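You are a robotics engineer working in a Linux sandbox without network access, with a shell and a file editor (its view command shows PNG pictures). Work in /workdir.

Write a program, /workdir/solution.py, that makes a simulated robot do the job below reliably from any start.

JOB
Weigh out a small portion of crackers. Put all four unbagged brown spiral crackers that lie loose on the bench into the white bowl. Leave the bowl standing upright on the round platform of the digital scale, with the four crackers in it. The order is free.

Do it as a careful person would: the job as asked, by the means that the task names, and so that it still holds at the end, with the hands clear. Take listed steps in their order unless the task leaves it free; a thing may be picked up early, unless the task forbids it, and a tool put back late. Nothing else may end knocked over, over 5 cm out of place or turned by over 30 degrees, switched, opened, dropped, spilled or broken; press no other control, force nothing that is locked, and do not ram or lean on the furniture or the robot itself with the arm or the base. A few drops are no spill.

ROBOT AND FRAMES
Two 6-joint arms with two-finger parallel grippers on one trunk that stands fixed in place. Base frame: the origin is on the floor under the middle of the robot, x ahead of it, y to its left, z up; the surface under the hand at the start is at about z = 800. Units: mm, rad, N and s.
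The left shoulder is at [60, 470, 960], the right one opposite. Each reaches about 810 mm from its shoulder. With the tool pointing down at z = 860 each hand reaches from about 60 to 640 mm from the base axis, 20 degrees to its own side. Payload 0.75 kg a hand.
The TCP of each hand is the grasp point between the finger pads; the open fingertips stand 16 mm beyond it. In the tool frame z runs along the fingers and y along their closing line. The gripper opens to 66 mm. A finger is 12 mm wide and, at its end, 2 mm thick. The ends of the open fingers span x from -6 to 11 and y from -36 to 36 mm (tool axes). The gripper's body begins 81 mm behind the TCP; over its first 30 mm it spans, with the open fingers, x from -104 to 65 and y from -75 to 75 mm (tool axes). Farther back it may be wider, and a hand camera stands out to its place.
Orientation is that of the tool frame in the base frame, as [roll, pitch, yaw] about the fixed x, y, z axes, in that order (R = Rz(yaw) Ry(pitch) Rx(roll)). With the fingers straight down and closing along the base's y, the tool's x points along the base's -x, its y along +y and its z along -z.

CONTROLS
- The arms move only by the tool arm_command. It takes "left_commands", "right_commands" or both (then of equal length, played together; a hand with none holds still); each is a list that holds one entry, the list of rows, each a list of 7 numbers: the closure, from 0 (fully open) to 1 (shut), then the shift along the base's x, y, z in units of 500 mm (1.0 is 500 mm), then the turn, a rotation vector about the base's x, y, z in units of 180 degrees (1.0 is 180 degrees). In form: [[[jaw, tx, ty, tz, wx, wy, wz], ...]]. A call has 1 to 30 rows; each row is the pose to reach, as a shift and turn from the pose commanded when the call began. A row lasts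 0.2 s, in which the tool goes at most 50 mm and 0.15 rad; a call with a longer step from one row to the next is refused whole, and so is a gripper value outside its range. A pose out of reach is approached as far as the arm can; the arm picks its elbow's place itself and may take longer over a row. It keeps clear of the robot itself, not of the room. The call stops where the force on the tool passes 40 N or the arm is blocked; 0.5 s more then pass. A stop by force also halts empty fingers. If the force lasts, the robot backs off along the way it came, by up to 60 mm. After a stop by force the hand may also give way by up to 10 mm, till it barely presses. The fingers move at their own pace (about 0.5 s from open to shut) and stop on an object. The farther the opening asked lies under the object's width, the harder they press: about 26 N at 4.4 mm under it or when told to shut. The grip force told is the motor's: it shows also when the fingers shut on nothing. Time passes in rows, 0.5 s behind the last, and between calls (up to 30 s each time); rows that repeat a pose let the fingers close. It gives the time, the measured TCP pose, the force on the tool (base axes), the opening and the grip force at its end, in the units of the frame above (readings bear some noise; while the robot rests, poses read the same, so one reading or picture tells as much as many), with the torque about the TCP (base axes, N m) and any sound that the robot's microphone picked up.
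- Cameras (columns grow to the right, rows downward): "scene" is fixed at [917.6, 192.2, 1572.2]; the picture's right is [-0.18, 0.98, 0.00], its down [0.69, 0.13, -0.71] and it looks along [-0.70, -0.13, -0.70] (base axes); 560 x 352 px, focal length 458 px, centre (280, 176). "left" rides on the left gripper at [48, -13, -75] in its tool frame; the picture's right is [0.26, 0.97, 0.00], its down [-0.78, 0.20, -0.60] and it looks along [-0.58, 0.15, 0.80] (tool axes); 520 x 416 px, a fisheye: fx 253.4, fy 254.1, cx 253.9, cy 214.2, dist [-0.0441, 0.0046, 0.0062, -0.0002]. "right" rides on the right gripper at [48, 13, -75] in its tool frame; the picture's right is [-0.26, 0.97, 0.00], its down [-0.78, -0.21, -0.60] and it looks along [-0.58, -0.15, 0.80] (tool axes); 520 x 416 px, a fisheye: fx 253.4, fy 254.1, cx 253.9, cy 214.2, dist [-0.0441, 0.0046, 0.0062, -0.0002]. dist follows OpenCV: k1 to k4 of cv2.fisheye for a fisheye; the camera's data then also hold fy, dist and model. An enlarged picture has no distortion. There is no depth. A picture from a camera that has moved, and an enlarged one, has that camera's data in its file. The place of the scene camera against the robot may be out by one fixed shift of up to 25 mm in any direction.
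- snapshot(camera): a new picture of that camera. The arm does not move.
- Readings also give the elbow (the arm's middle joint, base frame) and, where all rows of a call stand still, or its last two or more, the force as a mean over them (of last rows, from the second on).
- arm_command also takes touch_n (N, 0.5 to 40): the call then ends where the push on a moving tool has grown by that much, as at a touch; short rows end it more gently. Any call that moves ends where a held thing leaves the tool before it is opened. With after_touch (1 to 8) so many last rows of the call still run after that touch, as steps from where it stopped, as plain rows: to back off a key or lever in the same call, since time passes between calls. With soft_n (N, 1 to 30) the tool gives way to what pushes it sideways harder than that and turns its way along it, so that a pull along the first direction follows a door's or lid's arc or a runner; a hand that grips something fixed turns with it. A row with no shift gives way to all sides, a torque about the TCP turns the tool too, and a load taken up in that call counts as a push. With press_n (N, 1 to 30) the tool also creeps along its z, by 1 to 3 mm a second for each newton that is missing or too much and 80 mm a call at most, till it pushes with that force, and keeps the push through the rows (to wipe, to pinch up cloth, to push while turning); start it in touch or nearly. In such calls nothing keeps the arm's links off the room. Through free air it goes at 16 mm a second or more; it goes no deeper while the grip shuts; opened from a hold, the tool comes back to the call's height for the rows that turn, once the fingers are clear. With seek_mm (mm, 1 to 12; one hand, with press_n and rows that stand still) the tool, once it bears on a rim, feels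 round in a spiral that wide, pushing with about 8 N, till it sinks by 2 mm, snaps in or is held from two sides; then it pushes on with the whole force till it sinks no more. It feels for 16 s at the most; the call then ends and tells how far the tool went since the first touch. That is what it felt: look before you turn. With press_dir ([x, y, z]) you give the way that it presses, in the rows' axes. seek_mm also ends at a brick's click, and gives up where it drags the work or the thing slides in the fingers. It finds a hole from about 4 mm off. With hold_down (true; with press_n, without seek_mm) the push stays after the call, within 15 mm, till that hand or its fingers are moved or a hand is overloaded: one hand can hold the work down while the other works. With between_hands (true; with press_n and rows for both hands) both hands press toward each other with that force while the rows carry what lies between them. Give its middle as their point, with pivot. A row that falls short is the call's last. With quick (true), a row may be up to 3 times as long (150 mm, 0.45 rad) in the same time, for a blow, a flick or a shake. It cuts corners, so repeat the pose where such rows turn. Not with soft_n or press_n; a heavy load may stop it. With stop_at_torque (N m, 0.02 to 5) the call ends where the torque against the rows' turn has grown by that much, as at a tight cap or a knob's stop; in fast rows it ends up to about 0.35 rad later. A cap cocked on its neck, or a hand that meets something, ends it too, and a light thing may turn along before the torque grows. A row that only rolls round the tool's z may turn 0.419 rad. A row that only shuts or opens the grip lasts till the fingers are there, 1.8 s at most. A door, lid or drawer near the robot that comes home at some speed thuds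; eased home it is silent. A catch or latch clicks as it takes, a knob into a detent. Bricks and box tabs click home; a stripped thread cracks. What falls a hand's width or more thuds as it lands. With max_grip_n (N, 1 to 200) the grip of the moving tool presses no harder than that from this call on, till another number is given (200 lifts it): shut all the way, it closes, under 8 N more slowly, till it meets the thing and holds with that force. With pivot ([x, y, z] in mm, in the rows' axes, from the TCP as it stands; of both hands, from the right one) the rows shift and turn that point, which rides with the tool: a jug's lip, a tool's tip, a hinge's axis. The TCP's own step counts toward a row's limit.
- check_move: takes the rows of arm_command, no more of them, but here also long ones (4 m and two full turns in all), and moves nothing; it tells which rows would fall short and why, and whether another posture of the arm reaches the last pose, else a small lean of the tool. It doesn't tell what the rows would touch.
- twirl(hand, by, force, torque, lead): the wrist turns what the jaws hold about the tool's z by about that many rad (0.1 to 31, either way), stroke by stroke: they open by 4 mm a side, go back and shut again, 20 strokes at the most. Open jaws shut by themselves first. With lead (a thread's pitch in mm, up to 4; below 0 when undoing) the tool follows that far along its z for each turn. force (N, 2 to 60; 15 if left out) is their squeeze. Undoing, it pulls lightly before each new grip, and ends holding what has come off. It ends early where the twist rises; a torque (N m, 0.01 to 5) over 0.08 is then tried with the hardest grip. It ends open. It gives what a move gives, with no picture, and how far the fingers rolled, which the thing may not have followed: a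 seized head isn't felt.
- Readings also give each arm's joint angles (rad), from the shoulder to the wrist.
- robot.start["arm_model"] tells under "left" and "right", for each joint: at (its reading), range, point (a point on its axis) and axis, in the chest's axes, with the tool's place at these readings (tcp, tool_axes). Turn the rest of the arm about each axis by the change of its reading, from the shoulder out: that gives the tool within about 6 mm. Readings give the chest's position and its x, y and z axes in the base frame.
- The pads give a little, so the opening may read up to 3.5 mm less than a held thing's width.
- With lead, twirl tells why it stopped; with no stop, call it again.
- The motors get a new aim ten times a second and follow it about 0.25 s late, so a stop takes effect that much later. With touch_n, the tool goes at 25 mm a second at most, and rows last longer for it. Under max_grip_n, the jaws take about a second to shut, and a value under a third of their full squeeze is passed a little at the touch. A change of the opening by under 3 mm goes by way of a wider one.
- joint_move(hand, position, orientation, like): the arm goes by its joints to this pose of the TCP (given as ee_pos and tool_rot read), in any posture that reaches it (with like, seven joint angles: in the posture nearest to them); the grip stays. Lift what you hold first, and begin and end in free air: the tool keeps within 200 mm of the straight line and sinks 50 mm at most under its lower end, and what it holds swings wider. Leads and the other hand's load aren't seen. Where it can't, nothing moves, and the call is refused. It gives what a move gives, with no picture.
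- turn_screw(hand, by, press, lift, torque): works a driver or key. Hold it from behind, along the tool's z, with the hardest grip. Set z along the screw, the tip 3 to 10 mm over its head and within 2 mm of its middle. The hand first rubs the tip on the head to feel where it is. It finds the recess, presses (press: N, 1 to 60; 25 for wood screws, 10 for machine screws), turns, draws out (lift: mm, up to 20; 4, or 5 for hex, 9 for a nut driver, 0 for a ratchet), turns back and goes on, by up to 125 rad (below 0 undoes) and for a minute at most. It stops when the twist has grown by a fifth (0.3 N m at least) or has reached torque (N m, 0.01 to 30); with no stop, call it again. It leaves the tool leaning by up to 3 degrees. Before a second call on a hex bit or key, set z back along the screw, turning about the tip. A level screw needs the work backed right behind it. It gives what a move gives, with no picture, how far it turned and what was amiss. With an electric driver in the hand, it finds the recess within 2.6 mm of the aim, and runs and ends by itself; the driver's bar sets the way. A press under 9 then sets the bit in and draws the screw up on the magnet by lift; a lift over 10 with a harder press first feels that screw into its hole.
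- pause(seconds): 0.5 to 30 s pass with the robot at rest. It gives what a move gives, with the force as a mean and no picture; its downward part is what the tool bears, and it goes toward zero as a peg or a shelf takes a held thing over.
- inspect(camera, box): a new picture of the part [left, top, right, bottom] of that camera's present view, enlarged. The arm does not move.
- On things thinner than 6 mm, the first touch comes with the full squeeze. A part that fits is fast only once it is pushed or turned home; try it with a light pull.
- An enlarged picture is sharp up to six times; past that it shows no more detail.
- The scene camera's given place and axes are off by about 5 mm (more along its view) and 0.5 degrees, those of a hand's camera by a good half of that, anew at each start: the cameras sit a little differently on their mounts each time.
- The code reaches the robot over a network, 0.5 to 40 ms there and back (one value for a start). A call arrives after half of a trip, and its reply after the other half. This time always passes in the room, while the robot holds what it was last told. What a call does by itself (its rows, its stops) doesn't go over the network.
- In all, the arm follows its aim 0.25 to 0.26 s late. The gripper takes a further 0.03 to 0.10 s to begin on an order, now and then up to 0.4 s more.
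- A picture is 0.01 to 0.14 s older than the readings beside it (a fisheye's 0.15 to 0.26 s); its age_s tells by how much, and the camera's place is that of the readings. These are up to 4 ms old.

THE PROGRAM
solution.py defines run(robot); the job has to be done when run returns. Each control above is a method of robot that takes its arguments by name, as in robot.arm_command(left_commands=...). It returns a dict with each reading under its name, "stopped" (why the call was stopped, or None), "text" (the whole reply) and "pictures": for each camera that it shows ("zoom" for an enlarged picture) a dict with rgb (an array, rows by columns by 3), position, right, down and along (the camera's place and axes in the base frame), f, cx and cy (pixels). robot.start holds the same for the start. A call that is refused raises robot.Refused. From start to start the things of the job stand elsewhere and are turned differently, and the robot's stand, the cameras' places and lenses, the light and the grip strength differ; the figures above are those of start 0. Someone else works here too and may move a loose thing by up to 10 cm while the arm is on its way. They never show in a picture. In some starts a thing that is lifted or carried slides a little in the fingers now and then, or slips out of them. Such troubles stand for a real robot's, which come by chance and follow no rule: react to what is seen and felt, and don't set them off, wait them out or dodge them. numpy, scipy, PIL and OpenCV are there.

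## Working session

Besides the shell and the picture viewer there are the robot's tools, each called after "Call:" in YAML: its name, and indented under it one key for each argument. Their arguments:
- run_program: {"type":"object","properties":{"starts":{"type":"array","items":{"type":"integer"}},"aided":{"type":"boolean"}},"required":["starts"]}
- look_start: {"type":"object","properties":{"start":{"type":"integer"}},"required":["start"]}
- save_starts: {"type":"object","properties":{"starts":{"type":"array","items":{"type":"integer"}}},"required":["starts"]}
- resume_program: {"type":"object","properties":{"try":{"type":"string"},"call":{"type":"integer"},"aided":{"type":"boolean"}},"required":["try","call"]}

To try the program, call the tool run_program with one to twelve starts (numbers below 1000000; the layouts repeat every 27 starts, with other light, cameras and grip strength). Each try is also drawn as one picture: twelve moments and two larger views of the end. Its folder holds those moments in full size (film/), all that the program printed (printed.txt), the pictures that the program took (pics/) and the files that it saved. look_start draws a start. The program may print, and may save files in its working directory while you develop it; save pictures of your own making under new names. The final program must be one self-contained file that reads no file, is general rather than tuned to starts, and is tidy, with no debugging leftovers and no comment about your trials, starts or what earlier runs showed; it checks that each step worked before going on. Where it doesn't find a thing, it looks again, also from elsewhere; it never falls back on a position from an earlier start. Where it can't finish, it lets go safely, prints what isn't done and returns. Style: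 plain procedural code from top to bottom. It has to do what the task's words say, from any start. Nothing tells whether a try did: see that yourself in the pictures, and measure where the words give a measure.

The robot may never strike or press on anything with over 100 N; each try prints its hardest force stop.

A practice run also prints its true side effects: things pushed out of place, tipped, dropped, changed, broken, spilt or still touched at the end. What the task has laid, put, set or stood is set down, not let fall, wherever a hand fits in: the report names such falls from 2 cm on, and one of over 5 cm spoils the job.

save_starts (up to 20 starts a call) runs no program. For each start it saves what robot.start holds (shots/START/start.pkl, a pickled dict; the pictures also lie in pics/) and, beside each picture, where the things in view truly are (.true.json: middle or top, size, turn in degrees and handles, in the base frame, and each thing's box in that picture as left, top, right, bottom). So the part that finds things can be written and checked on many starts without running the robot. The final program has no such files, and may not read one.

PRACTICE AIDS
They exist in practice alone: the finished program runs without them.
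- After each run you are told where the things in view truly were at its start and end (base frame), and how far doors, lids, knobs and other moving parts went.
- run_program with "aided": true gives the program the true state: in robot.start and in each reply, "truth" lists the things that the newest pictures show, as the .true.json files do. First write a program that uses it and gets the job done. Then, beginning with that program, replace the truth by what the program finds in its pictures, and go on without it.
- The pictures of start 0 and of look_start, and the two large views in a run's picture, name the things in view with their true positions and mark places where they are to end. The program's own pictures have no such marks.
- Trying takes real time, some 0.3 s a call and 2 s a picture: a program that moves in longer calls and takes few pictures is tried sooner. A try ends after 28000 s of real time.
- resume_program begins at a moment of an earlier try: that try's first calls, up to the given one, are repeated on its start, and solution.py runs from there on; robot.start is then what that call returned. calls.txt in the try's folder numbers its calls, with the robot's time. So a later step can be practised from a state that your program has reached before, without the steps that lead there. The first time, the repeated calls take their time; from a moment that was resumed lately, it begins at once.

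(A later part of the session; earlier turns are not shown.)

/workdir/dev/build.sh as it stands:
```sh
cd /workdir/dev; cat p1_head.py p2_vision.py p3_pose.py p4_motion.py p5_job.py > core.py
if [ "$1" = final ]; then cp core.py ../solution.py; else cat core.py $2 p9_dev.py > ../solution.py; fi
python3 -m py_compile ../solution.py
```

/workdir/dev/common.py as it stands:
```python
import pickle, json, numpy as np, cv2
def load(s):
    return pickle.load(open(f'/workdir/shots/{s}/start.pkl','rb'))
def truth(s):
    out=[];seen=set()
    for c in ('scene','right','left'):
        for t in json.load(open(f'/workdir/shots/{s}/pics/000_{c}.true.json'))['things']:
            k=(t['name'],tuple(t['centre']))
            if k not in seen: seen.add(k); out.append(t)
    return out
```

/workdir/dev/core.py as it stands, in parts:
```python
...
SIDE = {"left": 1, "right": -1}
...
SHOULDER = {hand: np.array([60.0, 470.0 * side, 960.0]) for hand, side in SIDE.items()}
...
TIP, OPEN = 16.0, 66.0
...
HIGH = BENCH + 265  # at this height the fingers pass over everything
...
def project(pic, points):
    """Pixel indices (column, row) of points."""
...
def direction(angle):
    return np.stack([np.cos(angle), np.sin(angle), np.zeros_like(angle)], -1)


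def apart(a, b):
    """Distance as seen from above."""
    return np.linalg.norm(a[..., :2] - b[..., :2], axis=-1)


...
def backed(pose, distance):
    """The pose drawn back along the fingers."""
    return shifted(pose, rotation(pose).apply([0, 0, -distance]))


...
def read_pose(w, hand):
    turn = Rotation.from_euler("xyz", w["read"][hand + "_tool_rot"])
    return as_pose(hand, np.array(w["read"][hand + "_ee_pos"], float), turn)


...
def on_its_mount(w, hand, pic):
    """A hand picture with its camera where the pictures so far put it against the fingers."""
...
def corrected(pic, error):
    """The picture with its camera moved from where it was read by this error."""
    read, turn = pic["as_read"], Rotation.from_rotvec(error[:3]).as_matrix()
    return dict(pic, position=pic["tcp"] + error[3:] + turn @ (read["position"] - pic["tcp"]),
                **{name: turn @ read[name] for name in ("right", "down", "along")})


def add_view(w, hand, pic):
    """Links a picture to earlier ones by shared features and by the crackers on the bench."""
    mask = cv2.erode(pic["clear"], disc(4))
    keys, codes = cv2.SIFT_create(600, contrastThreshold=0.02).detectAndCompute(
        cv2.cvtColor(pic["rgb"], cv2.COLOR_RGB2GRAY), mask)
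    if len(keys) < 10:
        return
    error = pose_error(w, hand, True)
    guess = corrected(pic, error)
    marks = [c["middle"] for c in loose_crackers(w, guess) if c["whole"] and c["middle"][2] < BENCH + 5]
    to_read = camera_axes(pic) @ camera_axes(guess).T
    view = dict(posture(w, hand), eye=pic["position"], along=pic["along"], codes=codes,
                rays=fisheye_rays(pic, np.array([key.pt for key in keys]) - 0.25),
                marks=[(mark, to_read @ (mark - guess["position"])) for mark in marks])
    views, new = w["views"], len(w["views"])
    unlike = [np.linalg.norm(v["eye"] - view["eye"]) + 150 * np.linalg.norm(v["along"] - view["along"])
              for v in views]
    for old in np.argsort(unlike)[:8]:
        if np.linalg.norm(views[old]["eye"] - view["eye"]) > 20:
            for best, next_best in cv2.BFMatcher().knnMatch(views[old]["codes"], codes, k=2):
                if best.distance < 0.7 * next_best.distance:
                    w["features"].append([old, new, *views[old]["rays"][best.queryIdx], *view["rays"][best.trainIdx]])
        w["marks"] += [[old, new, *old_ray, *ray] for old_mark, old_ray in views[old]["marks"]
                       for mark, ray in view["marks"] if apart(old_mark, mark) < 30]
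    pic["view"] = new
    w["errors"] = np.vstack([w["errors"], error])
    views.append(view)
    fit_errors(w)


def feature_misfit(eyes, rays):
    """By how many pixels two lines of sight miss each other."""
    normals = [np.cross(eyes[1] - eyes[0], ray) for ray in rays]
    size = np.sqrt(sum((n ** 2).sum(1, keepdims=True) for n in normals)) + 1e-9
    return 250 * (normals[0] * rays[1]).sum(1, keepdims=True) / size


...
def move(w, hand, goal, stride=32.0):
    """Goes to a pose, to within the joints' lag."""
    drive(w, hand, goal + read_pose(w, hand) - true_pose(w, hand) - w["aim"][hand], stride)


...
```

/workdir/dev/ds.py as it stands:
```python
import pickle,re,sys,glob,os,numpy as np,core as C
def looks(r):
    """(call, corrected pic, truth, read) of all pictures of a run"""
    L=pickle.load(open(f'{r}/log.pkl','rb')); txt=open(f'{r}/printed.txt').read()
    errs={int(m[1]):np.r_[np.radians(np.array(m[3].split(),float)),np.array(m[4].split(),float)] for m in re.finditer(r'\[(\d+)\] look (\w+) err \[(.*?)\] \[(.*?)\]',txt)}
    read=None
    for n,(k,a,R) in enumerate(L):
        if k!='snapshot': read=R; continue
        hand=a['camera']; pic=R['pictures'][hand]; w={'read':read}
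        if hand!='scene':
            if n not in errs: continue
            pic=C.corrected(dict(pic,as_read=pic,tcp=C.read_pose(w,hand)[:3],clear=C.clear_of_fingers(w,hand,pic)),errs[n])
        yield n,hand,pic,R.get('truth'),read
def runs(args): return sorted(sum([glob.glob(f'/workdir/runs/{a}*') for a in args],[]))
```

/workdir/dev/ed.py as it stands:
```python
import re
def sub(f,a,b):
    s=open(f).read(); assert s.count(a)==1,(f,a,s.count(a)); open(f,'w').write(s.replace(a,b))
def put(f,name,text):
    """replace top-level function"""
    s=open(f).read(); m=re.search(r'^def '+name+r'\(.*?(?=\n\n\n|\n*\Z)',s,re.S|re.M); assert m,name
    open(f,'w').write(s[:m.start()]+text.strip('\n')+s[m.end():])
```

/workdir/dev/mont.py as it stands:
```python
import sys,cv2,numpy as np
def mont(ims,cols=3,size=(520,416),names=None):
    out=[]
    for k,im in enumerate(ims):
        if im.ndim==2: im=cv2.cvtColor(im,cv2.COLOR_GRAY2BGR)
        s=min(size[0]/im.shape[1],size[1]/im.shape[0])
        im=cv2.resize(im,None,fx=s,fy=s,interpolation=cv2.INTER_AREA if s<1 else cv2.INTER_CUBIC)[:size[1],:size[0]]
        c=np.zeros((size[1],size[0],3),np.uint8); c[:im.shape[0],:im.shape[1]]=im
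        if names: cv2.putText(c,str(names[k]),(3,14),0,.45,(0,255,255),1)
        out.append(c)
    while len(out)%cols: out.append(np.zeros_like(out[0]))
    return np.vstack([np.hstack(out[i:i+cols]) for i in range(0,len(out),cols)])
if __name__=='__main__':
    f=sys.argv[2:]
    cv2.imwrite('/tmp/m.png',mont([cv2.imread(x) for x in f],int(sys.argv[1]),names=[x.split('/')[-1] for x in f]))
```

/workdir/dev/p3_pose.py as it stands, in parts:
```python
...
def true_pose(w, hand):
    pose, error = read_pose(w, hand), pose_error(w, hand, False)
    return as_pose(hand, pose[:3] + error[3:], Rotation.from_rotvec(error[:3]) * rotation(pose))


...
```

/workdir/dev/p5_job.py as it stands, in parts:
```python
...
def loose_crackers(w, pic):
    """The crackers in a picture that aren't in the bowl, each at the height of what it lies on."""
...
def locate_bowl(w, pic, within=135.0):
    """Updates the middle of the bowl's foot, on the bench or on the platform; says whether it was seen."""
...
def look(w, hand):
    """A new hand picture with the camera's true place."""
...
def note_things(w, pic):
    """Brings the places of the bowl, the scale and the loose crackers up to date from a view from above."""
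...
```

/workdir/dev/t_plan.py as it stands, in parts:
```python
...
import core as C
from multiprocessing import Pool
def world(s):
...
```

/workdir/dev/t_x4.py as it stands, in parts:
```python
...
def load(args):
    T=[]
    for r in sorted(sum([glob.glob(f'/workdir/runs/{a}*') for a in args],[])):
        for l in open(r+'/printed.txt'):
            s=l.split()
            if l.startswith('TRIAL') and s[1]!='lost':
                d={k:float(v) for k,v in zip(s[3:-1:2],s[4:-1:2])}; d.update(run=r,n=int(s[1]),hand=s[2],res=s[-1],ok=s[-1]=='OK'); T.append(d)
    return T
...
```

```bash
cd /workdir/dev; sed -i 's/^from multiprocessing import Pool/from multiprocessing import Pool\nif len(sys.argv)>1: C.REACH=float(sys.argv[1])/' t_plan.py; python3 t_plan.py 596 | tail -27 > /tmp/a; python3 t_plan.py 586 | tail -27 > /tmp/b; paste -d'\n' /tmp/a /tmp/b | sed -E 's/\[[^]]*\]//g' | cut -c1-110
```

```text
0 bowl  l1.2 |  r2.1/linf   r5.7/l13.0 S   r3.6/linf   l4.5/l2.7 2.2s
0 bowl  l1.2 |  r2.9/linf   r5.7/l13.2 S   r3.7/linf   l4.5/l2.7 2.4s
1 bowl  l1.1 |  r6.6/linf   r3.9/l15.4   r4.2/linf   l6.2/l3.4 1.6s
1 bowl  l1.1 |  r8.6/linf S   r5.1/l18.7   r5.4/linf   l6.2/l4.0 1.6s
2 bowl  l1.2 |  r3.9/linf   r3.8/l20.2   r3.6/linf   l4.2/l2.3 2.7s
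2 bowl  l1.2 |  r5.3/linf   r3.8/linf   r3.6/linf   l4.2/l2.3 2.2s
3 bowl  r1.1 |  r3.0/r9.5   r6.0/r13.4 S   r7.1/r13.9   l14.0/l6.0 2.1s
3 bowl  r1.1 |  r3.0/r11.0   r6.0/r14.9 S   r7.1/r15.5   l16.7/l6.1 2.1s
4 bowl  l1.2 |  r1.8/linf   r2.4/linf   r5.2/linf S   l6.9/l3.6 2.2s
4 bowl  l1.2 |  r1.8/linf   r2.4/linf   r5.2/linf S   l7.9/l3.6 2.4s
5 bowl  l1.1 |  r1.9/linf   r2.9/linf   r6.5/linf S   l6.6/l6.4 1.9s
5 bowl  l1.1 |  r1.9/linf   r2.9/linf   r6.5/linf S   l7.3/l6.4 1.9s
6 bowl  l1.1 |  r8.5/l9.5 S   r6.7/l11.1 S   r6.2/linf S   l4.5/l3.0 2.9s
6 bowl  l1.1 |  r9.2/l9.5 S   r6.8/l11.1 S   r6.3/linf S   l4.5/l3.0 2.5s
7 bowl  l1.1 |  r5.6/r19.4 S   r3.3/r17.5   r2.8/r17.5   l8.1/l4.8 1.8s
7 bowl  l1.1 |  r5.6/r23.4 S   r3.3/r21.5   r2.8/r21.5   l8.2/l5.7 1.8s
8 bowl  l1.1 |  r2.4/linf   r3.4/l20.8   r3.2/linf   l4.2/l3.0 2.2s
8 bowl  l1.1 |  r2.4/linf   r3.5/linf   r3.2/linf   l4.8/l3.0 2.2s
9 bowl  l1.1 |  r1.8/linf   r5.2/linf S   r3.6/linf   l5.8/l3.4 2.1s
9 bowl  l1.1 |  r1.8/linf   r5.2/linf S   r3.6/linf   l5.8/l3.4 2.0s
10 bowl  l1.2 |  r2.0/linf   r4.5/linf   r7.6/linf S   l6.9/l2.9 2.5s
10 bowl  l1.2 |  r2.0/linf   r4.5/linf   r7.6/linf S   l7.1/l2.9 2.4s
11 bowl  l1.2 |  r1.8/r19.9   r2.1/r21.5   r6.4/r25.7 S   l8.4/l3.1 2.4s
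11 bowl  l1.2 |  r1.8/r20.4   r2.1/r22.0   r6.4/r26.2 S   l8.6/l3.1 2.1s
12 bowl  l1.2 |  r2.3/r20.4   r5.9/r25.2 S   r3.6/r22.4   l4.7/l3.5 2.3s
12 bowl  l1.2 |  r2.3/r20.9   r5.9/r25.7 S   r3.6/r22.9   l4.8/l3.5 2.5s
13 bowl  l1.1 |  r2.5/linf   r2.1/l21.7   r6.7/linf S   l4.3/l2.6 2.2s
13 bowl  l1.1 |  r2.5/linf   r2.1/linf   r6.7/linf S   l5.0/l2.6 2.2s
14 bowl  l1.2 |  r6.9/linf S   r6.8/linf S   r1.9/linf   l7.2/l7.1 1.9s
14 bowl  l1.2 |  r7.6/linf S   r6.8/linf S   r1.9/linf   l8.6/l7.1 1.8s
15 bowl  l1.1 |  r2.7/linf   r5.4/l13.4   r3.2/linf   l5.3/l3.1 2.0s
15 bowl  l1.1 |  r2.7/linf   r5.4/l14.1   r3.2/linf   l5.3/l3.1 1.9s
16 bowl  l1.2 |  r2.2/linf   r2.8/linf   r4.8/linf   l6.8/l3.5 1.9s
16 bowl  l1.2 |  r2.2/linf   r2.8/linf   r4.8/linf   l6.9/l3.5 2.1s
17 bowl  l1.2 |  r2.5/linf   r1.9/linf   r6.6/linf S   l4.5/l3.5 2.1s
17 bowl  l1.2 |  r3.2/linf   r1.9/linf   r6.6/linf S   l4.5/l3.5 2.2s
18 bowl  l1.1 |  r2.5/linf   r2.6/linf   r6.5/linf S   l6.8/l3.9 1.6s
18 bowl  l1.1 |  r3.2/linf   r2.6/linf   r6.5/linf S   l7.5/l3.9 1.4s
19 bowl  l1.1 |  r7.6/linf S   r5.9/l12.6 S   r4.3/linf   l5.0/l2.9 2.0s
19 bowl  l1.1 |  r8.2/linf S   r5.9/l18.2 S   r4.3/linf   l5.0/l3.5 1.5s
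20 bowl  l1.1 |  r2.0/r20.4   r2.6/r21.4   r3.0/r21.7   l5.1/l2.8 2.1s
20 bowl  l1.1 |  r2.0/r20.9   r2.6/r21.9   r3.0/r22.2   l5.1/l2.8 2.2s
21 bowl  l1.1 |  r2.9/linf   r5.1/linf S   r7.1/linf S   l7.0/l3.5 2.2s
21 bowl  l1.1 |  r2.9/linf   r5.1/linf S   r7.1/linf S   l7.1/l3.5 2.3s
22 bowl  l1.1 |  r6.9/linf S   r5.2/linf S   r2.7/linf   l9.0/l8.1 S 1.7s
22 bowl  l1.1 |  r9.0/linf S   r5.9/linf S   r3.3/linf   l10.2/l8.1 S 1.5s
23 bowl  l1.1 |  r3.1/linf   r3.6/l12.3   r7.6/linf S   l5.6/l3.9 2.5s
23 bowl  l1.1 |  r3.1/linf   r3.6/l12.5   r7.6/linf S   l5.7/l3.9 2.1s
24 bowl  l1.1 |  r5.2/l11.0 S   r2.4/linf   r5.3/l11.8   l7.4/l6.1 2.9s
24 bowl  l1.1 |  r5.3/l11.7 S   r2.5/linf   r5.4/l14.3   l7.5/l6.1 2.8s
25 bowl  l1.2 |  r2.6/r20.1   r2.7/r21.9   r5.1/r20.8 S   l4.8/l5.5 2.4s
25 bowl  l1.2 |  r2.6/r20.6   r2.7/r22.4   r5.1/r21.4 S   l4.8/l5.5 2.4s
26 bowl  l1.1 |  r2.1/linf   r2.5/linf   r7.9/linf S   l6.2/l3.3 2.3s
26 bowl  l1.1 |  r2.1/linf   r2.5/linf   r7.9/linf S   l6.2/l3.3 2.2s
```

```bash
cd /workdir/dev; cat > x7.py <<'E'


def run(robot):
    w = {"robot": robot, "read": robot.start, "gap": {hand: OPEN for hand in SIDE}, "active": "left", "views": [], "looks": 0}
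    w["aim"] = {hand: read_pose(w, hand) for hand in SIDE}
    for hand in SIDE:
        def at(d, z=1060.0):
            dz = z + 200 - 960; r = np.sqrt(d * d - dz * dz); a = -0.6 * SIDE[hand]
            return np.r_[SHOULDER[hand][:2] + r * direction(a)[:2], z, 0, 0, a]
        def dist(): return round(float(np.linalg.norm(backed(read_pose(w, hand), 200)[:3] - SHOULDER[hand])))
        move(w, hand, at(520))
        move(w, hand, at(520, 980.))
        for stride in (1.5, 5, 12, 32):
            for d in (600, 540):
                out = []
                for k in range(5):
                    try:
                        move(w, hand, at(d, 980.), stride); break
                    except RuntimeError as e:
                        out.append((dist(), int(read_pose(w, hand)[2])))
                print("RES", hand, stride, d, out, dist(), np.linalg.norm(w["read"][hand + "_wrist_force"]).round())
        move(w, hand, np.array([250, 420 * SIDE[hand], HIGH + 15, 0, 0, 0]))
E
sh build.sh dev x7.py
```

```text
(no output)
```

Call:
run_program:
  starts: [19,7]
  aided: true

```text
start 19: the program ran to its end; ended at 94 s after 32 calls; force stops 2, the hardest at 40 N; side effects: none; picture: runs/020_start19/film.png
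truly, at the start (base frame, mm): spiral cracker middle [548.0, -97.0, 802.0], turned 118.0 degrees; weighing bowl middle [410.0, 0.0, 828.0], turned -90.0 degrees; spiral cracker middle [403.0, -113.0, 803.0], turned 20.0 degrees; spiral cracker middle [357.0, -253.0, 803.0], turned -166.0 degrees; spiral cracker middle [426.0, 343.0, 803.0], turned -92.0 degrees; round scale platform middle [530.0, 170.0, 831.0], turned -90.0 degrees; power key middle [430.0, 151.0, 826.0], slid to -0.0 (shut 0.0, open 2.0); tare key middle [430.0, 128.0, 826.0], slid to -0.0 (shut 0.0, open 2.0); digital scale middle [500.0, 170.0, 814.0], turned -90.0 degrees; bucket lid middle [522.0, -472.0, 981.0], turned -90.0 degrees; round flowered jar middle [519.0, -468.0, 886.0], turned 110.0 degrees; black strap middle [606.0, -814.0, 804.0], its own corners [[671.0, -812.0, 801.0], [658.0, -785.0, 801.0], [572.0, -776.0, 803.0], [599.0, -778.0, 805.0]], 90% lying open; small black cloth middle [633.0, -773.0, 802.0], its own corners [[594.0, -746.0, 801.0], [614.0, -811.0, 805.0], [672.0, -801.0, 803.0], [652.0, -734.0, 803.0]], 100% lying open; loose canister lid middle [603.0, -945.0, 806.0], turned -82.0 degrees
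truly, at the end (base frame, mm): spiral cracker middle [548.0, -97.0, 802.0], turned 118.0 degrees; weighing bowl middle [410.0, 0.0, 828.0], turned -90.0 degrees; spiral cracker middle [403.0, -113.0, 803.0], turned 20.0 degrees; spiral cracker middle [357.0, -253.0, 803.0], turned -166.0 degrees; spiral cracker middle [426.0, 343.0, 803.0], turned -92.0 degrees; round scale platform middle [530.0, 170.0, 831.0], turned -90.0 degrees; bucket lid middle [522.0, -472.0, 981.0], turned -90.0 degrees; round flowered jar middle [519.0, -468.0, 886.0], turned 110.0 degrees; power key middle [430.0, 151.0, 826.0], slid to -0.0 (shut 0.0, open 2.0); tare key middle [430.0, 128.0, 826.0], slid to -0.0 (shut 0.0, open 2.0); digital scale middle [500.0, 170.0, 814.0], turned -90.0 degrees
truly, parts that move: power key slides from 0 (shut) to 2 (open) mm: -0 at the start, -0 to -0 on the way, -0 at the end; tare key slides from 0 (shut) to 2 (open) mm: -0 at the start, -0 to -0 on the way, -0 at the end; tape roll turns from 0 (shut) to 360 (open) degrees: 0 at the start, 0 to 0 on the way, 0 at the end

start 7: the program ran to its end; ended at 88 s after 30 calls; force stops 0; side effects: none; picture: runs/020_start7/film.png
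truly, at the start (base frame, mm): spiral cracker middle [480.0, -175.0, 802.0], turned 166.0 degrees; weighing bowl middle [339.0, -89.0, 828.0], turned -107.0 degrees; spiral cracker middle [446.0, -236.0, 803.0], turned 8.0 degrees; spiral cracker middle [357.0, -333.0, 803.0], turned 25.0 degrees; spiral cracker middle [308.0, 272.0, 803.0], turned -132.0 degrees; round scale platform middle [480.0, 70.0, 831.0], turned -90.0 degrees; power key middle [380.0, 51.0, 826.0], slid to -0.0 (shut 0.0, open 2.0); tare key middle [380.0, 28.0, 826.0], slid to -0.0 (shut 0.0, open 2.0); digital scale middle [450.0, 70.0, 814.0], turned -90.0 degrees; snack label middle [665.0, 147.0, 809.0], turned -80.0 degrees; label bowl middle [672.0, 143.0, 822.0], turned -90.0 degrees; snack label middle [676.0, 141.0, 810.0], turned -112.0 degrees; label backing middle [676.0, 141.0, 810.0], turned -112.0 degrees; bucket lid middle [472.0, -572.0, 981.0], turned -90.0 degrees; cheese stick bag middle [601.0, 334.0, 813.0], turned 132.0 degrees; tape dispenser middle [723.0, 44.0, 822.0], turned -86.0 degrees
truly, at the end (base frame, mm): spiral cracker middle [480.0, -175.0, 802.0], turned 166.0 degrees; weighing bowl middle [339.0, -89.0, 828.0], turned -107.0 degrees; spiral cracker middle [446.0, -236.0, 803.0], turned 8.0 degrees; spiral cracker middle [357.0, -333.0, 803.0], turned 25.0 degrees; spiral cracker middle [308.0, 272.0, 803.0], turned -132.0 degrees; round scale platform middle [480.0, 70.0, 831.0], turned -90.0 degrees; bucket lid middle [472.0, -572.0, 981.0], turned -90.0 degrees; round flowered jar middle [469.0, -568.0, 886.0], turned 110.0 degrees; see-through lid middle [563.0, -391.0, 806.0], turned -42.0 degrees
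truly, parts that move: power key slides from 0 (shut) to 2 (open) mm: -0 at the start, -0 to -0 on the way, -0 at the end; tare key slides from 0 (shut) to 2 (open) mm: -0 at the start, -0 to -0 on the way, -0 at the end; tape roll turns from 0 (shut) to 360 (open) degrees: 0 at the start, 0 to 0 on the way, 0 at the end
```

```bash
cd /workdir/runs; grep RES 020_start19/printed.txt 020_start7/printed.txt
```

```text
020_start19/printed.txt:RES left 1.5 600 [] 598 36.0
020_start19/printed.txt:RES left 1.5 540 [(595, 965), (592, 945)] 543 28.0
020_start19/printed.txt:RES left 5 600 [] 599 35.0
020_start19/printed.txt:RES left 5 540 [] 542 28.0
020_start19/printed.txt:RES left 12 600 [] 600 35.0
020_start19/printed.txt:RES left 12 540 [] 542 27.0
020_start19/printed.txt:RES left 32 600 [] 600 33.0
020_start19/printed.txt:RES left 32 540 [] 542 28.0
020_start19/printed.txt:RES right 1.5 600 [] 599 34.0
020_start19/printed.txt:RES right 1.5 540 [] 539 26.0
020_start19/printed.txt:RES right 5 600 [] 598 34.0
020_start19/printed.txt:RES right 5 540 [] 539 27.0
020_start19/printed.txt:RES right 12 600 [] 598 34.0
020_start19/printed.txt:RES right 12 540 [] 539 27.0
020_start19/printed.txt:RES right 32 600 [] 599 35.0
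020_start19/printed.txt:RES right 32 540 [] 540 26.0
020_start7/printed.txt:RES left 1.5 600 [] 600 35.0
020_start7/printed.txt:RES left 1.5 540 [] 542 27.0
020_start7/printed.txt:RES left 5 600 [] 600 35.0
020_start7/printed.txt:RES left 5 540 [] 541 27.0
020_start7/printed.txt:RES left 12 600 [] 601 33.0
020_start7/printed.txt:RES left 12 540 [] 542 27.0
020_start7/printed.txt:RES left 32 600 [] 600 30.0
020_start7/printed.txt:RES left 32 540 [] 541 27.0
020_start7/printed.txt:RES right 1.5 600 [] 598 28.0
020_start7/printed.txt:RES right 1.5 540 [] 540 26.0
020_start7/printed.txt:RES right 5 600 [] 598 35.0
020_start7/printed.txt:RES right 5 540 [] 539 27.0
020_start7/printed.txt:RES right 12 600 [] 599 35.0
020_start7/printed.txt:RES right 12 540 [] 540 27.0
020_start7/printed.txt:RES right 32 600 [] 599 36.0
020_start7/printed.txt:RES right 32 540 [] 539 26.0
```

```bash
cd /workdir/dev; cat > t_agree.py <<'E'
import sys,pickle,glob,numpy as np,core as C
from ds import runs
from multiprocessing import Pool
np.set_printoptions(suppress=True,precision=0,linewidth=200)
N=int(sys.argv[1])
class Rob:
    def snapshot(s,camera): return s.R
def f(r):
    L=pickle.load(open(r+'/log.pkl','rb')); rob=Rob(); rob.start=L[0][2]
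    w={"robot":rob,"read":rob.start,"gap":{h:66 for h in C.SIDE},"looks":0,"views":[],"features":[],"marks":[],"anchors":[],"errors":np.zeros((0,6)),"bowl":None,"platform":None,"jar":None,"edge":None,"loose":[],"camera_shifts":{h:[] for h in C.SIDE},"layout":[]}
    for h in C.SIDE: C.on_its_mount(w,h,rob.start['pictures'][h])
    pics=[];T=[]
    for n,(k,a,R) in enumerate(L):
        if k!='snapshot':
            w['read']=R
            for h in C.SIDE:
                if h+'_commands' in a: w['gap'][h]=66*(1-a[h+'_commands'][0][-1][0])
            continue
        rob.R=R
        for t in R.get('truth') or []:
            if t['name']=='spiral cracker' and t['centre'][2]<805 and t['centre'] not in T: T.append(t['centre'])
        if a['camera']=='scene':
            p=R['pictures']['scene']; C.note_things(w,p); pics.append(('scene',p))
            if hasattr(C,'note_layout'): C.note_layout(w,p)
            continue
        pics.append((a['camera'],C.look(w,a['camera'])))
        if len(pics)>N: break
    if not T: return r
    T=np.array(T); E={'scene':[],'left':[],'right':[]}
    for h,p in pics:
        if 'view' in p: p=C.corrected(p,w['errors'][p['view']])
        for c in C.loose_crackers(w,p):
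            i=C.apart(T,c['middle']).argmin(); E[h].append(np.r_[i,(c['middle']-T[i])[:2]])
    V=w['views']; F=np.array(w['features']); s=np.array([v['side'] for v in V])
    cross=F[s[F[:,0].astype(int)]!=s[F[:,1].astype(int)]]
    al=np.array(E['left']+E['right'])[:,1:]
    return r.split('/')[-1]+f" cross {len(cross)} spread {np.linalg.norm(al[:,None]-al,axis=2).max():.0f} "+' '.join(f"{h} {np.mean(e,0)[1:]}±{np.ptp(e,axis=0)[1:].max()/2:.0f}" for h,e in E.items() if e)
if __name__=='__main__':
    for x in Pool(2).map(f,runs(sys.argv[2:])): print(x)
E
sh build.sh; time python3 t_agree.py 8 019 016 011 010_start1
```

```text
010_start1 cross 128 spread 7 scene [-6. 22.]±1 left [-3. -5.]±0 right [-7. -2.]±2
011_start0 cross 143 spread 7 scene [ -8. -10.]±2 left [-2. -8.]±0 right [-2. -3.]±2
011_start2 cross 228 spread 5 scene [ -4. -16.]±3 left [ 1. -7.]±2 right [ 2. -7.]±2
011_start4 cross 111 spread 15 scene [-6.  9.]±2 left [ 1. -8.]±5 right [ 5. -3.]±4
011_start5 cross 247 spread 7 scene [  6. -17.]±5 left [0. 2.]±0 right [-1. -3.]±3
011_start6 cross 213 spread 5 scene [-13.  -7.]±6 left [-1.  1.]±1 right [0. 0.]±2
011_start7 cross 168 spread 11 scene [-12.   0.]±1 left [-10.   2.]±0 right [-2.  4.]±5
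016_start12 cross 146 spread 10 scene [-7.  0.]±4 left [-7. -7.]±1 right [-3.  0.]±2
016_start13 cross 164 spread 4 scene [ 8. -5.]±7 left [ 1. -7.]±0 right [-0. -6.]±2
016_start20 cross 211 spread 7 scene [-16.  -3.]±3 left [ 0. -2.]±2 right [4. 1.]±2
016_start21 cross 167 spread 9 scene [-10. -11.]±3 left [-4. -1.]±0 right [ 3. -5.]±2
016_start24 cross 164 spread 8 scene [-8. 10.]±2 left [ 3. -3.]±4 right [ 3. -0.]±2
016_start3 cross 244 spread 12 scene [-24.  14.]±6 left [-2. -9.]±0 right [-2. -1.]±6
019_start14 cross 278 spread 6 scene [-19. -15.]±5 left [6. 0.]±0 right [ 3. -2.]±2
019_start19 cross 187 spread 13 scene [16. -6.]±3 left [-10.   4.]±0 right [0. 4.]±2
019_start22 cross 152 spread 5 scene [-3. -8.]±2 left [5. 1.]±0 right [5. 1.]±2
019_start26 cross 225 spread 8 scene [-9. -2.]±4 left [ 1. -4.]±2 right [ 2. -3.]±4
019_start3 cross 330 spread 56 scene [-24.  14.]±6 left [-24.  -6.]±0 right [10. -5.]±14
019_start5 cross 274 spread 7 scene [  6. -17.]±5 left [ 5. -2.]±0 right [1. 1.]±2
019_start6 cross 238 spread 5 scene [-13.  -7.]±6 left [-1. -0.]±2 right [-0. -1.]±2
019_start7 cross 144 spread 5 scene [-12.   0.]±1 left [-7.  2.]±0 right [-4.  2.]±2
real	0m53.995s
user	1m30.064s
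sys	0m3.970s
```

```bash
cd /workdir/dev; grep 'look ' ../runs/019_start3/printed.txt | head -12; grep 'look ' ../runs/016_start3/printed.txt | head -10; cat > t_ag2.py <<'E'
import sys,pickle,numpy as np,core as C,cv2
from mont import mont
np.set_printoptions(suppress=True,precision=1,linewidth=200)
class Rob:
    def snapshot(s,camera): return s.R
L=pickle.load(open(f'/workdir/runs/{sys.argv[1]}/log.pkl','rb')); rob=Rob(); rob.start=L[0][2]
w={"robot":rob,"read":rob.start,"gap":{h:66 for h in C.SIDE},"looks":0,"views":[],"features":[],"marks":[],"errors":np.zeros((0,6)),"bowl":None,"platform":None,"jar":None,"edge":None,"loose":[],"camera_shifts":{h:[] for h in C.SIDE}}
for h in C.SIDE: C.on_its_mount(w,h,rob.start['pictures'][h])
pics=[]
for n,(k,a,R) in enumerate(L):
    if k!='snapshot': w['read']=R; continue
    rob.R=R
    if a['camera']=='scene': C.note_things(w,R['pictures']['scene']); continue
    pics.append(C.look(w,a['camera']))
    if len(pics)>=8: break
F=np.array(w['features']); ims=[p['rgb'][...,::-1].copy() for p in pics]
from scipy.spatial.transform import Rotation as Ro
cp=[C.corrected(p,w['errors'][p['view']]) for p in pics]
for i in range(8):
    print(np.degrees(w['errors'][i,:3]),w['errors'][i,3:])
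    for j in range(i):
        f=F[(F[:,0]==j)&(F[:,1]==i)]
        if not len(f): continue
        m=C.feature_misfit([cp[j]['position'],cp[i]['position']],[Ro.from_rotvec(w['errors'][j,:3]).apply(f[:,2:5]),Ro.from_rotvec(w['errors'][i,:3]).apply(f[:,5:8])])[:,0]
        print('   ',j,i,len(f),(abs(m)<1.5).sum(),np.median(abs(m)).round(1),end=';')
        if j<4<=i:
            for k,rr in ((j,f[:,2:5]),(i,f[:,5:8])):
                p=pics[k]['as_read']
                for q,mm in zip(C.project(p,p['position']+rr),m): cv2.circle(ims[k],tuple(int(v) for v in q),3,(0,255,0) if abs(mm)<1.5 else (0,0,255))
    print()
print([(m[0],m[1]) for m in w['marks']])
cv2.imwrite('/tmp/m.png',mont(ims,4))
E
python3 t_ag2.py 019_start3
```

```text
  [3] look left err [0. 0. 0.] [0. 0. 0.] links 0 0
  [5] look left err [-0.7  1.7 -1.8] [-3.3  0.5  1.5] links 28 1
  [7] look left err [-0.7  1.9 -1.1] [-4.7 -1.3  1.4] links 42 2
  [9] look left err [-1.4  3.1  0.4] [-4.3 -2.2  0.3] links 63 0
  [11] look right err [ 0.2  0.1 -1.1] [ 0.6 -0.1  0.3] links 111 3
  [13] look right err [ 0.8  0.3 -1.8] [ 5.1 -5.2  1.2] links 96 1
  [15] look right err [ 2.8 -0.4 -1.4] [ 1.1 -1.1  3.9] links 141 3
  [17] look right err [ 3.6  0.  -1.1] [-0.6  4.7  1.1] links 113 3
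  [19] look right err [ 2.6  0.7 -2.8] [ 2.8 -5.2  1.6] links 79 6
  [22] look right err [ 2.4  0.2 -3.5] [ 4.9 -5.3  1.4] links 48 4
  [24] look right err [ 2.9 -0.2 -4.1] [ 5.5 -4.9  2.7] links 90 5
  [44] look right err [ 2.4  1.3 -3.1] [ 5.3 -2.2  2.2] links 90 5
  [3] look left err [0. 0. 0.] [0. 0. 0.] links 0 0
  [5] look left err [-0.4  1.8 -0.1] [-3.9 -0.   2.2] links 31 1
  [7] look left err [0.  2.6 0.6] [-5.6 -0.9  1.3] links 47 2
  [9] look left err [-0.4  2.1  0.4] [-4.7 -1.8  1.9] links 54 0
  [11] look right err [0.  2.7 0.7] [-2.1  0.  -1.2] links 43 0
  [13] look right err [1.  2.2 1.3] [-1.3  0.7 -0.6] links 51 1
  [15] look right err [2.2 1.6 0.7] [-1.1  6.1 -0. ] links 142 3
  [17] look right err [2.9 1.5 0.6] [1.1 7.3 2.2] links 114 3
  [19] look right err [ 2.   1.8 -1.4] [-2.7  4.   2.3] links 109 5
  [20] look right err [ 2.2  1.7 -1.4] [-2.6  4.4  2.3] links 126 7
[0.9 4.2 1.1] [-3.7  3.4 -2.7]

[0.4 5.2 0.7] [-5.1  3.8 -4.4]
    0 1 28 19 0.7;
[-1.1  6.2  0.9] [-7.8  0.5 -3.5]
    0 2 19 7 11.3;    1 2 23 10 9.7;
[-1.4  5.4  0.8] [-6.6 -2.8 -0.4]
    0 3 30 22 0.5;    1 3 7 3 3.1;    2 3 26 18 0.6;
[ 1.9  0.8 -1.4] [1.8 0.  0. ]
    0 4 27 2 16.7;    1 4 23 4 10.1;    2 4 44 2 20.2;    3 4 17 0 17.4;
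[ 2.4  0.3 -1.3] [ 3.8 -3.8  2.4]
    0 5 19 1 33.7;    1 5 20 1 42.3;    2 5 33 0 55.5;    3 5 11 0 45.9;    4 5 13 7 0.9;
[ 3.  -0.1 -1.5] [ 1.3 -0.7  1.7]
    0 6 14 0 83.3;    1 6 23 1 70.8;    2 6 47 0 67.3;    3 6 17 0 67.2;    4 6 16 7 3.2;    5 6 24 18 0.3;
[ 3.6  0.  -1.1] [-0.6  4.7  1.1]
    0 7 8 0 21.5;    1 7 6 1 34.7;    2 7 7 0 16.4;    3 7 14 0 13.3;    4 7 35 24 0.5;    5 7 14 6 6.1;    6 7 29 21 0.4;
[(np.int64(0), 1), (np.int64(1), 2), (np.int64(0), 2), (np.int64(0), 4), (np.int64(1), 4), (np.int64(2), 4), (np.int64(4), 5), (np.int64(5), 6), (np.int64(5), 6), (np.int64(4), 6), (np.int64(6), 7), (np.int64(4), 7), (np.int64(5), 7)]
```

View /tmp/m.png

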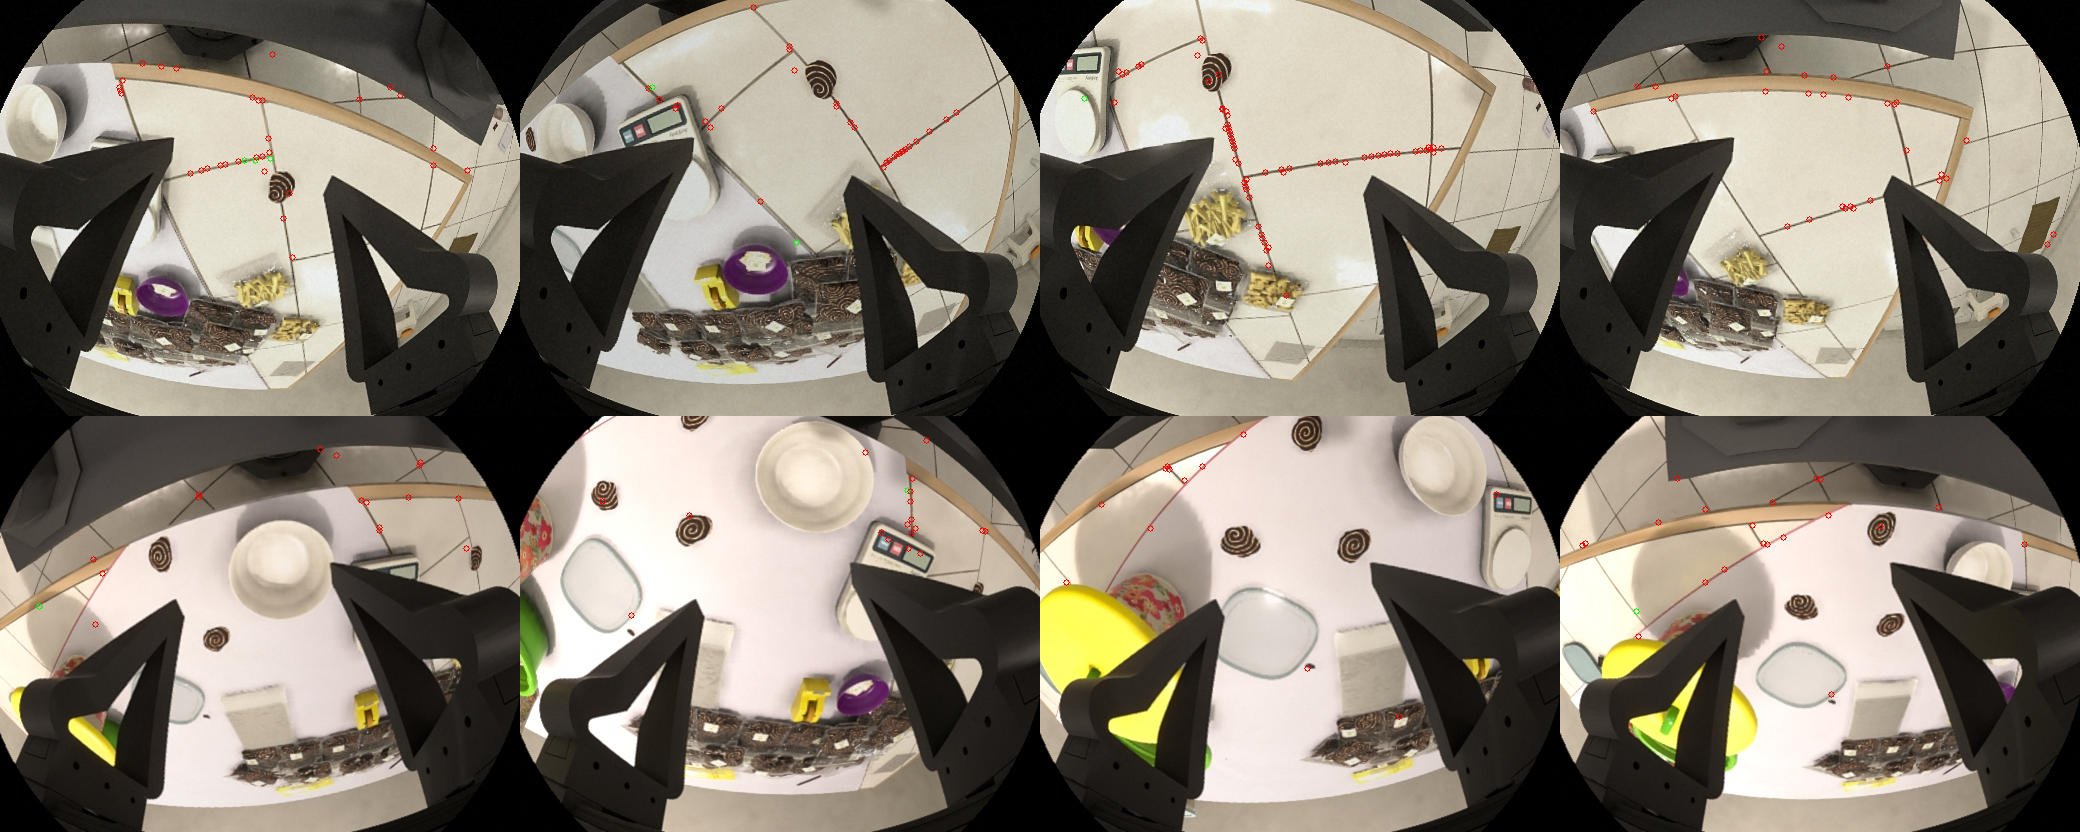

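```bash
cd /workdir/dev; python3 - <<'E'
from ed import *
sub('p3_pose.py','''            for best, next_best in cv2.BFMatcher().knnMatch(views[old]["codes"], codes, k=2):
                if best.distance < 0.7 * next_best.distance:
                    w["features"].append([old, new, *views[old]["rays"][best.queryIdx], *view["rays"][best.trainIdx]])
''','''            w["features"] += [[old, new, *views[old]["rays"][i], *view["rays"][j]]
                              for i, j in clear_matches(views[old]["codes"], codes)]
''')
sub('p3_pose.py','''def add_view(w, hand, pic):''','''def clear_matches(codes, others):
    """The pairs of features that are each other's best match by far."""
    forth, back = ({(best.queryIdx, best.trainIdx) for best, second in cv2.BFMatcher().knnMatch(a, b, k=2)
                    if best.distance < RATIO * second.distance} for a, b in ((codes, others), (others, codes)))
    return sorted((i, j) for i, j in forth if (j, i) in back)


def add_view(w, hand, pic):''')
sub('p3_pose.py','contrastThreshold=0.02)','contrastThreshold=0.02, edgeThreshold=EDGE)')
E
cat > xp.py <<'E'
import os
RATIO=float(os.environ.get('RATIO',0.75)); EDGE=float(os.environ.get('EDGE',10))
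E
sh build.sh; cat xp.py >> core.py
for p in "0.75 10" "0.8 6" "0.75 5"; do set -- $p; echo $p; RATIO=$1 EDGE=$2 python3 t_agree.py 8 019 016 011 010_start1 | tee /tmp/o_$1_$2 | awk '{printf "%s/%s ",$3,$5; s+=$5} END{print s/NR}'; done; RATIO=0.8 EDGE=6 python3 t_ag2.py 019_start3
```

```text
0.75 10
58/6 69/5 85/11 68/15 114/7 109/4 68/12 72/5 71/6 68/9 63/6 58/12 92/10 90/4 75/10 81/11 119/7 93/9 118/9 100/4 74/5 7.95238
0.8 6
91/4 129/5 132/7 104/10 163/4 129/6 100/7 107/7 108/6 106/8 94/5 70/7 123/11 143/9 117/9 127/9 156/9 132/11 175/7 129/4 96/5 7.14286
0.75 5
55/2 62/6 72/6 45/13 104/4 72/5 72/5 59/4 59/4 70/10 48/5 40/10 80/9 87/4 66/10 77/11 101/8 84/11 115/9 71/4 54/4 6.85714
[0.6 0.5 0.3] [-3.1  1.5  0.4]

[ 0.5  0.9 -0.1] [-4.4  0.1  2.1]
    0 1 15 10 0.7;
[-0.6  1.6 -0.1] [-3.9 -2.9  1.6]
    0 2 10 6 0.6;    1 2 16 8 5.9;
[-0.9  1.6 -0.4] [-2.7 -2.6  1.5]
    0 3 18 13 1.1;    1 3 5 3 0.7;    2 3 20 17 0.5;
[1.4 2.4 0.5] [-4.7  2.5 -0.5]
    0 4 16 6 7.0;    1 4 6 1 20.4;    2 4 5 0 44.7;    3 4 19 8 2.1;
[2.  2.2 0.8] [-3.1  3.  -0.2]
    0 5 8 2 17.7;    1 5 12 5 15.9;    2 5 6 0 24.2;    3 5 5 1 50.5;    4 5 16 9 0.7;
[3.  1.5 0.6] [-0.7  5.5  1. ]
    0 6 7 0 74.6;    1 6 6 2 9.2;    2 6 5 0 85.8;    3 6 2 0 80.9;    4 6 13 8 1.3;    5 6 19 14 0.2;
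[3.3 1.5 0.6] [0.3 7.5 2. ]
    0 7 9 1 26.6;    1 7 7 0 42.6;    2 7 7 0 15.1;    3 7 12 3 2.6;    4 7 27 18 0.8;    5 7 7 2 24.3;    6 7 19 12 0.7;
[(np.int64(0), 1), (np.int64(1), 2), (np.int64(0), 2), (np.int64(0), 4), (np.int64(1), 4), (np.int64(2), 4), (np.int64(4), 5), (np.int64(5), 6), (np.int64(5), 6), (np.int64(4), 6), (np.int64(6), 7), (np.int64(4), 7), (np.int64(5), 7)]
```

```bash
cd /workdir/dev; for p in "0.7 5" "0.8 4" "0.75 6" "0.85 5"; do set -- $p; echo $p; RATIO=$1 EDGE=$2 python3 t_agree.py 8 019 016 011 010_start1 | tee /tmp/o_$1_$2 | awk '{printf "%s/%s ",$3,$5; s+=$5} END{print s/NR}'; done; cat /tmp/o_0.75_5
```

```text
0.7 5
39/2 36/6 40/8 20/10 72/5 45/5 44/6 39/5 36/5 42/10 34/6 25/8 43/9 66/6 38/8 54/9 68/7 56/12 65/7 49/4 31/5 6.80952
0.8 4
68/4 92/4 96/5 79/11 134/6 109/4 91/5 89/5 76/4 103/9 85/6 55/18 100/11 125/6 95/7 99/8 138/8 96/10 143/5 109/4 87/4 6.85714
0.75 6
58/4 73/5 83/7 57/14 113/5 87/5 60/5 69/6 62/4 62/8 51/7 45/15 85/10 99/4 73/10 95/10 100/9 95/10 114/8 78/4 60/5 7.38095
0.85 5
125/4 186/5 182/9 144/12 249/4 205/4 196/6 165/5 174/7 183/7 145/4 126/8 177/11 188/6 183/10 181/12 242/6 165/10 262/7 184/5 160/5 7
010_start1 cross 55 spread 2 scene [-6. 22.]±1 left [-2. -2.]±0 right [-3. -1.]±1
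011_start0 cross 62 spread 6 scene [ -8. -10.]±2 left [-2. -6.]±0 right [-1. -3.]±2
011_start2 cross 72 spread 6 scene [ -4. -16.]±3 left [-0. -4.]±3 right [ 2. -3.]±3
011_start4 cross 45 spread 13 scene [-6.  9.]±2 left [ 2. -4.]±4 right [2. 3.]±2
011_start5 cross 104 spread 4 scene [  6. -17.]±5 left [5. 1.]±0 right [ 3. -0.]±2
011_start6 cross 72 spread 5 scene [-13.  -7.]±6 left [1. 0.]±2 right [ 2. -2.]±2
011_start7 cross 72 spread 5 scene [-12.   0.]±1 left [-4. -0.]±0 right [-7. -0.]±2
016_start12 cross 59 spread 4 scene [-7.  0.]±4 left [-3. -2.]±0 right [-2. -3.]±2
016_start13 cross 59 spread 4 scene [ 8. -5.]±7 left [ 2. -4.]±0 right [-0. -3.]±2
016_start20 cross 70 spread 10 scene [-16.  -3.]±3 left [-0.  1.]±5 right [5. 2.]±3
016_start21 cross 48 spread 5 scene [-10. -11.]±3 left [ 1. -1.]±0 right [ 2. -3.]±2
016_start24 cross 40 spread 10 scene [-8. 10.]±2 left [ 2. -3.]±4 right [-2. -1.]±2
016_start3 cross 80 spread 9 scene [-24.  14.]±6 left [ 1. -6.]±0 right [ 0. -0.]±5
019_start14 cross 87 spread 4 scene [-19. -15.]±5 left [6. 1.]±0 right [4. 0.]±2
019_start19 cross 66 spread 10 scene [16. -6.]±3 left [-8.  4.]±0 right [-1.  5.]±2
019_start22 cross 77 spread 11 scene [-3. -8.]±2 left [3. 4.]±3 right [ 4. -1.]±2
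019_start26 cross 101 spread 8 scene [-9. -2.]±4 left [4. 2.]±3 right [ 3. -1.]±1
019_start3 cross 84 spread 11 scene [-24.  14.]±6 left [-1. -8.]±0 right [-1. -0.]±5
019_start5 cross 115 spread 9 scene [  6. -17.]±5 left [ 6. -5.]±0 right [3. 2.]±2
019_start6 cross 71 spread 4 scene [-13.  -7.]±6 left [-0.  1.]±1 right [1. 0.]±2
019_start7 cross 54 spread 4 scene [-12.   0.]±1 left [-3. -1.]±0 right [-5. -0.]±2
```

```bash
cd /workdir/dev; python3 - <<'E'
from ed import *
sub('p3_pose.py','RATIO','0.75'); sub('p3_pose.py','=EDGE','=5')
E
sh build.sh; cat > t_touch.py <<'E'
import sys,pickle,re,numpy as np,core as C
from ds import runs
from multiprocessing import Pool
np.set_printoptions(suppress=True,precision=1,linewidth=200)
class Rob:
    def snapshot(s,camera): return s.R
def f(r):
    L=pickle.load(open(r+'/log.pkl','rb')); rob=Rob(); rob.start=L[0][2]; txt=open(r+'/printed.txt').read()
    w={"robot":rob,"read":rob.start,"gap":{h:66 for h in C.SIDE},"looks":0,"views":[],"features":[],"marks":[],"errors":np.zeros((0,6)),"bowl":None,"platform":None,"jar":None,"edge":None,"loose":[],"camera_shifts":{h:[] for h in C.SIDE}}
    for h in C.SIDE: C.on_its_mount(w,h,rob.start['pictures'][h])
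    out=[]
    for n,(k,a,R) in enumerate(L):
        if k!='snapshot':
            w['read']=R
            for h in C.SIDE:
                if h+'_commands' in a:
                    w['gap'][h]=66*(1-a[h+'_commands'][0][-1][0])
                    if a.get('max_grip_n')==3:
                        old=float(re.search(rf'\.{n} . true \[(.*?)\]',txt)[1].split()[2]); out.append((C.true_pose(w,h)[2]-816,old-816))
            continue
        rob.R=R
        if a['camera']=='scene': C.note_things(w,R['pictures']['scene'])
        else:
            p=C.look(w,a['camera'])
            if w['gap'][a['camera']]>65: C.locate_bowl(w,p)
    return np.array(out)
if __name__=='__main__':
    R=Pool(2).map(f,runs(sys.argv[1:]))
    for x in R: print(x[:,0],x[:,1])
    A=np.vstack(R); print(A.mean(0),A.std(0))
E
time python3 t_touch.py 019
```

```text
[1.6 2.1 1.6 2.5] [3.  2.4 2.4 2.4]
[1.6 0.7 3.1 2.5 3.2] [1.2 2.  1.8 1.3 2. ]
[2.8 2.  3.8 3.7] [3.2 3.5 3.8 3.8]
[2.1 1.9 2.1 0.9 1.6] [1.  2.7 1.2 1.9 1.6]
[0.8 1.2 0.9 2.4 2.3] [2.5 2.2 0.5 0.2 1.5]
[3.7 3.1 3.2 5. ] [1.9 2.1 3.6 4.7]
[3.9 3.4 3.7 2.6] [3.4 2.4 3.2 3.1]
[2.4 2.2 2.5 3.1] [2.9 2.  2.6 1.6]
[2.5 2.3] [1. 1.]
real	0m58.838s
user	1m50.153s
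sys	0m2.687s
```

```bash
cd /workdir/dev; python3 t_fp.py 019
```

```text
fp 3 fn 3 tp 437
['019_22:4 [ 369 -204]', '019_3:156 [424 244]', '019_5:4 [390 239]']
```

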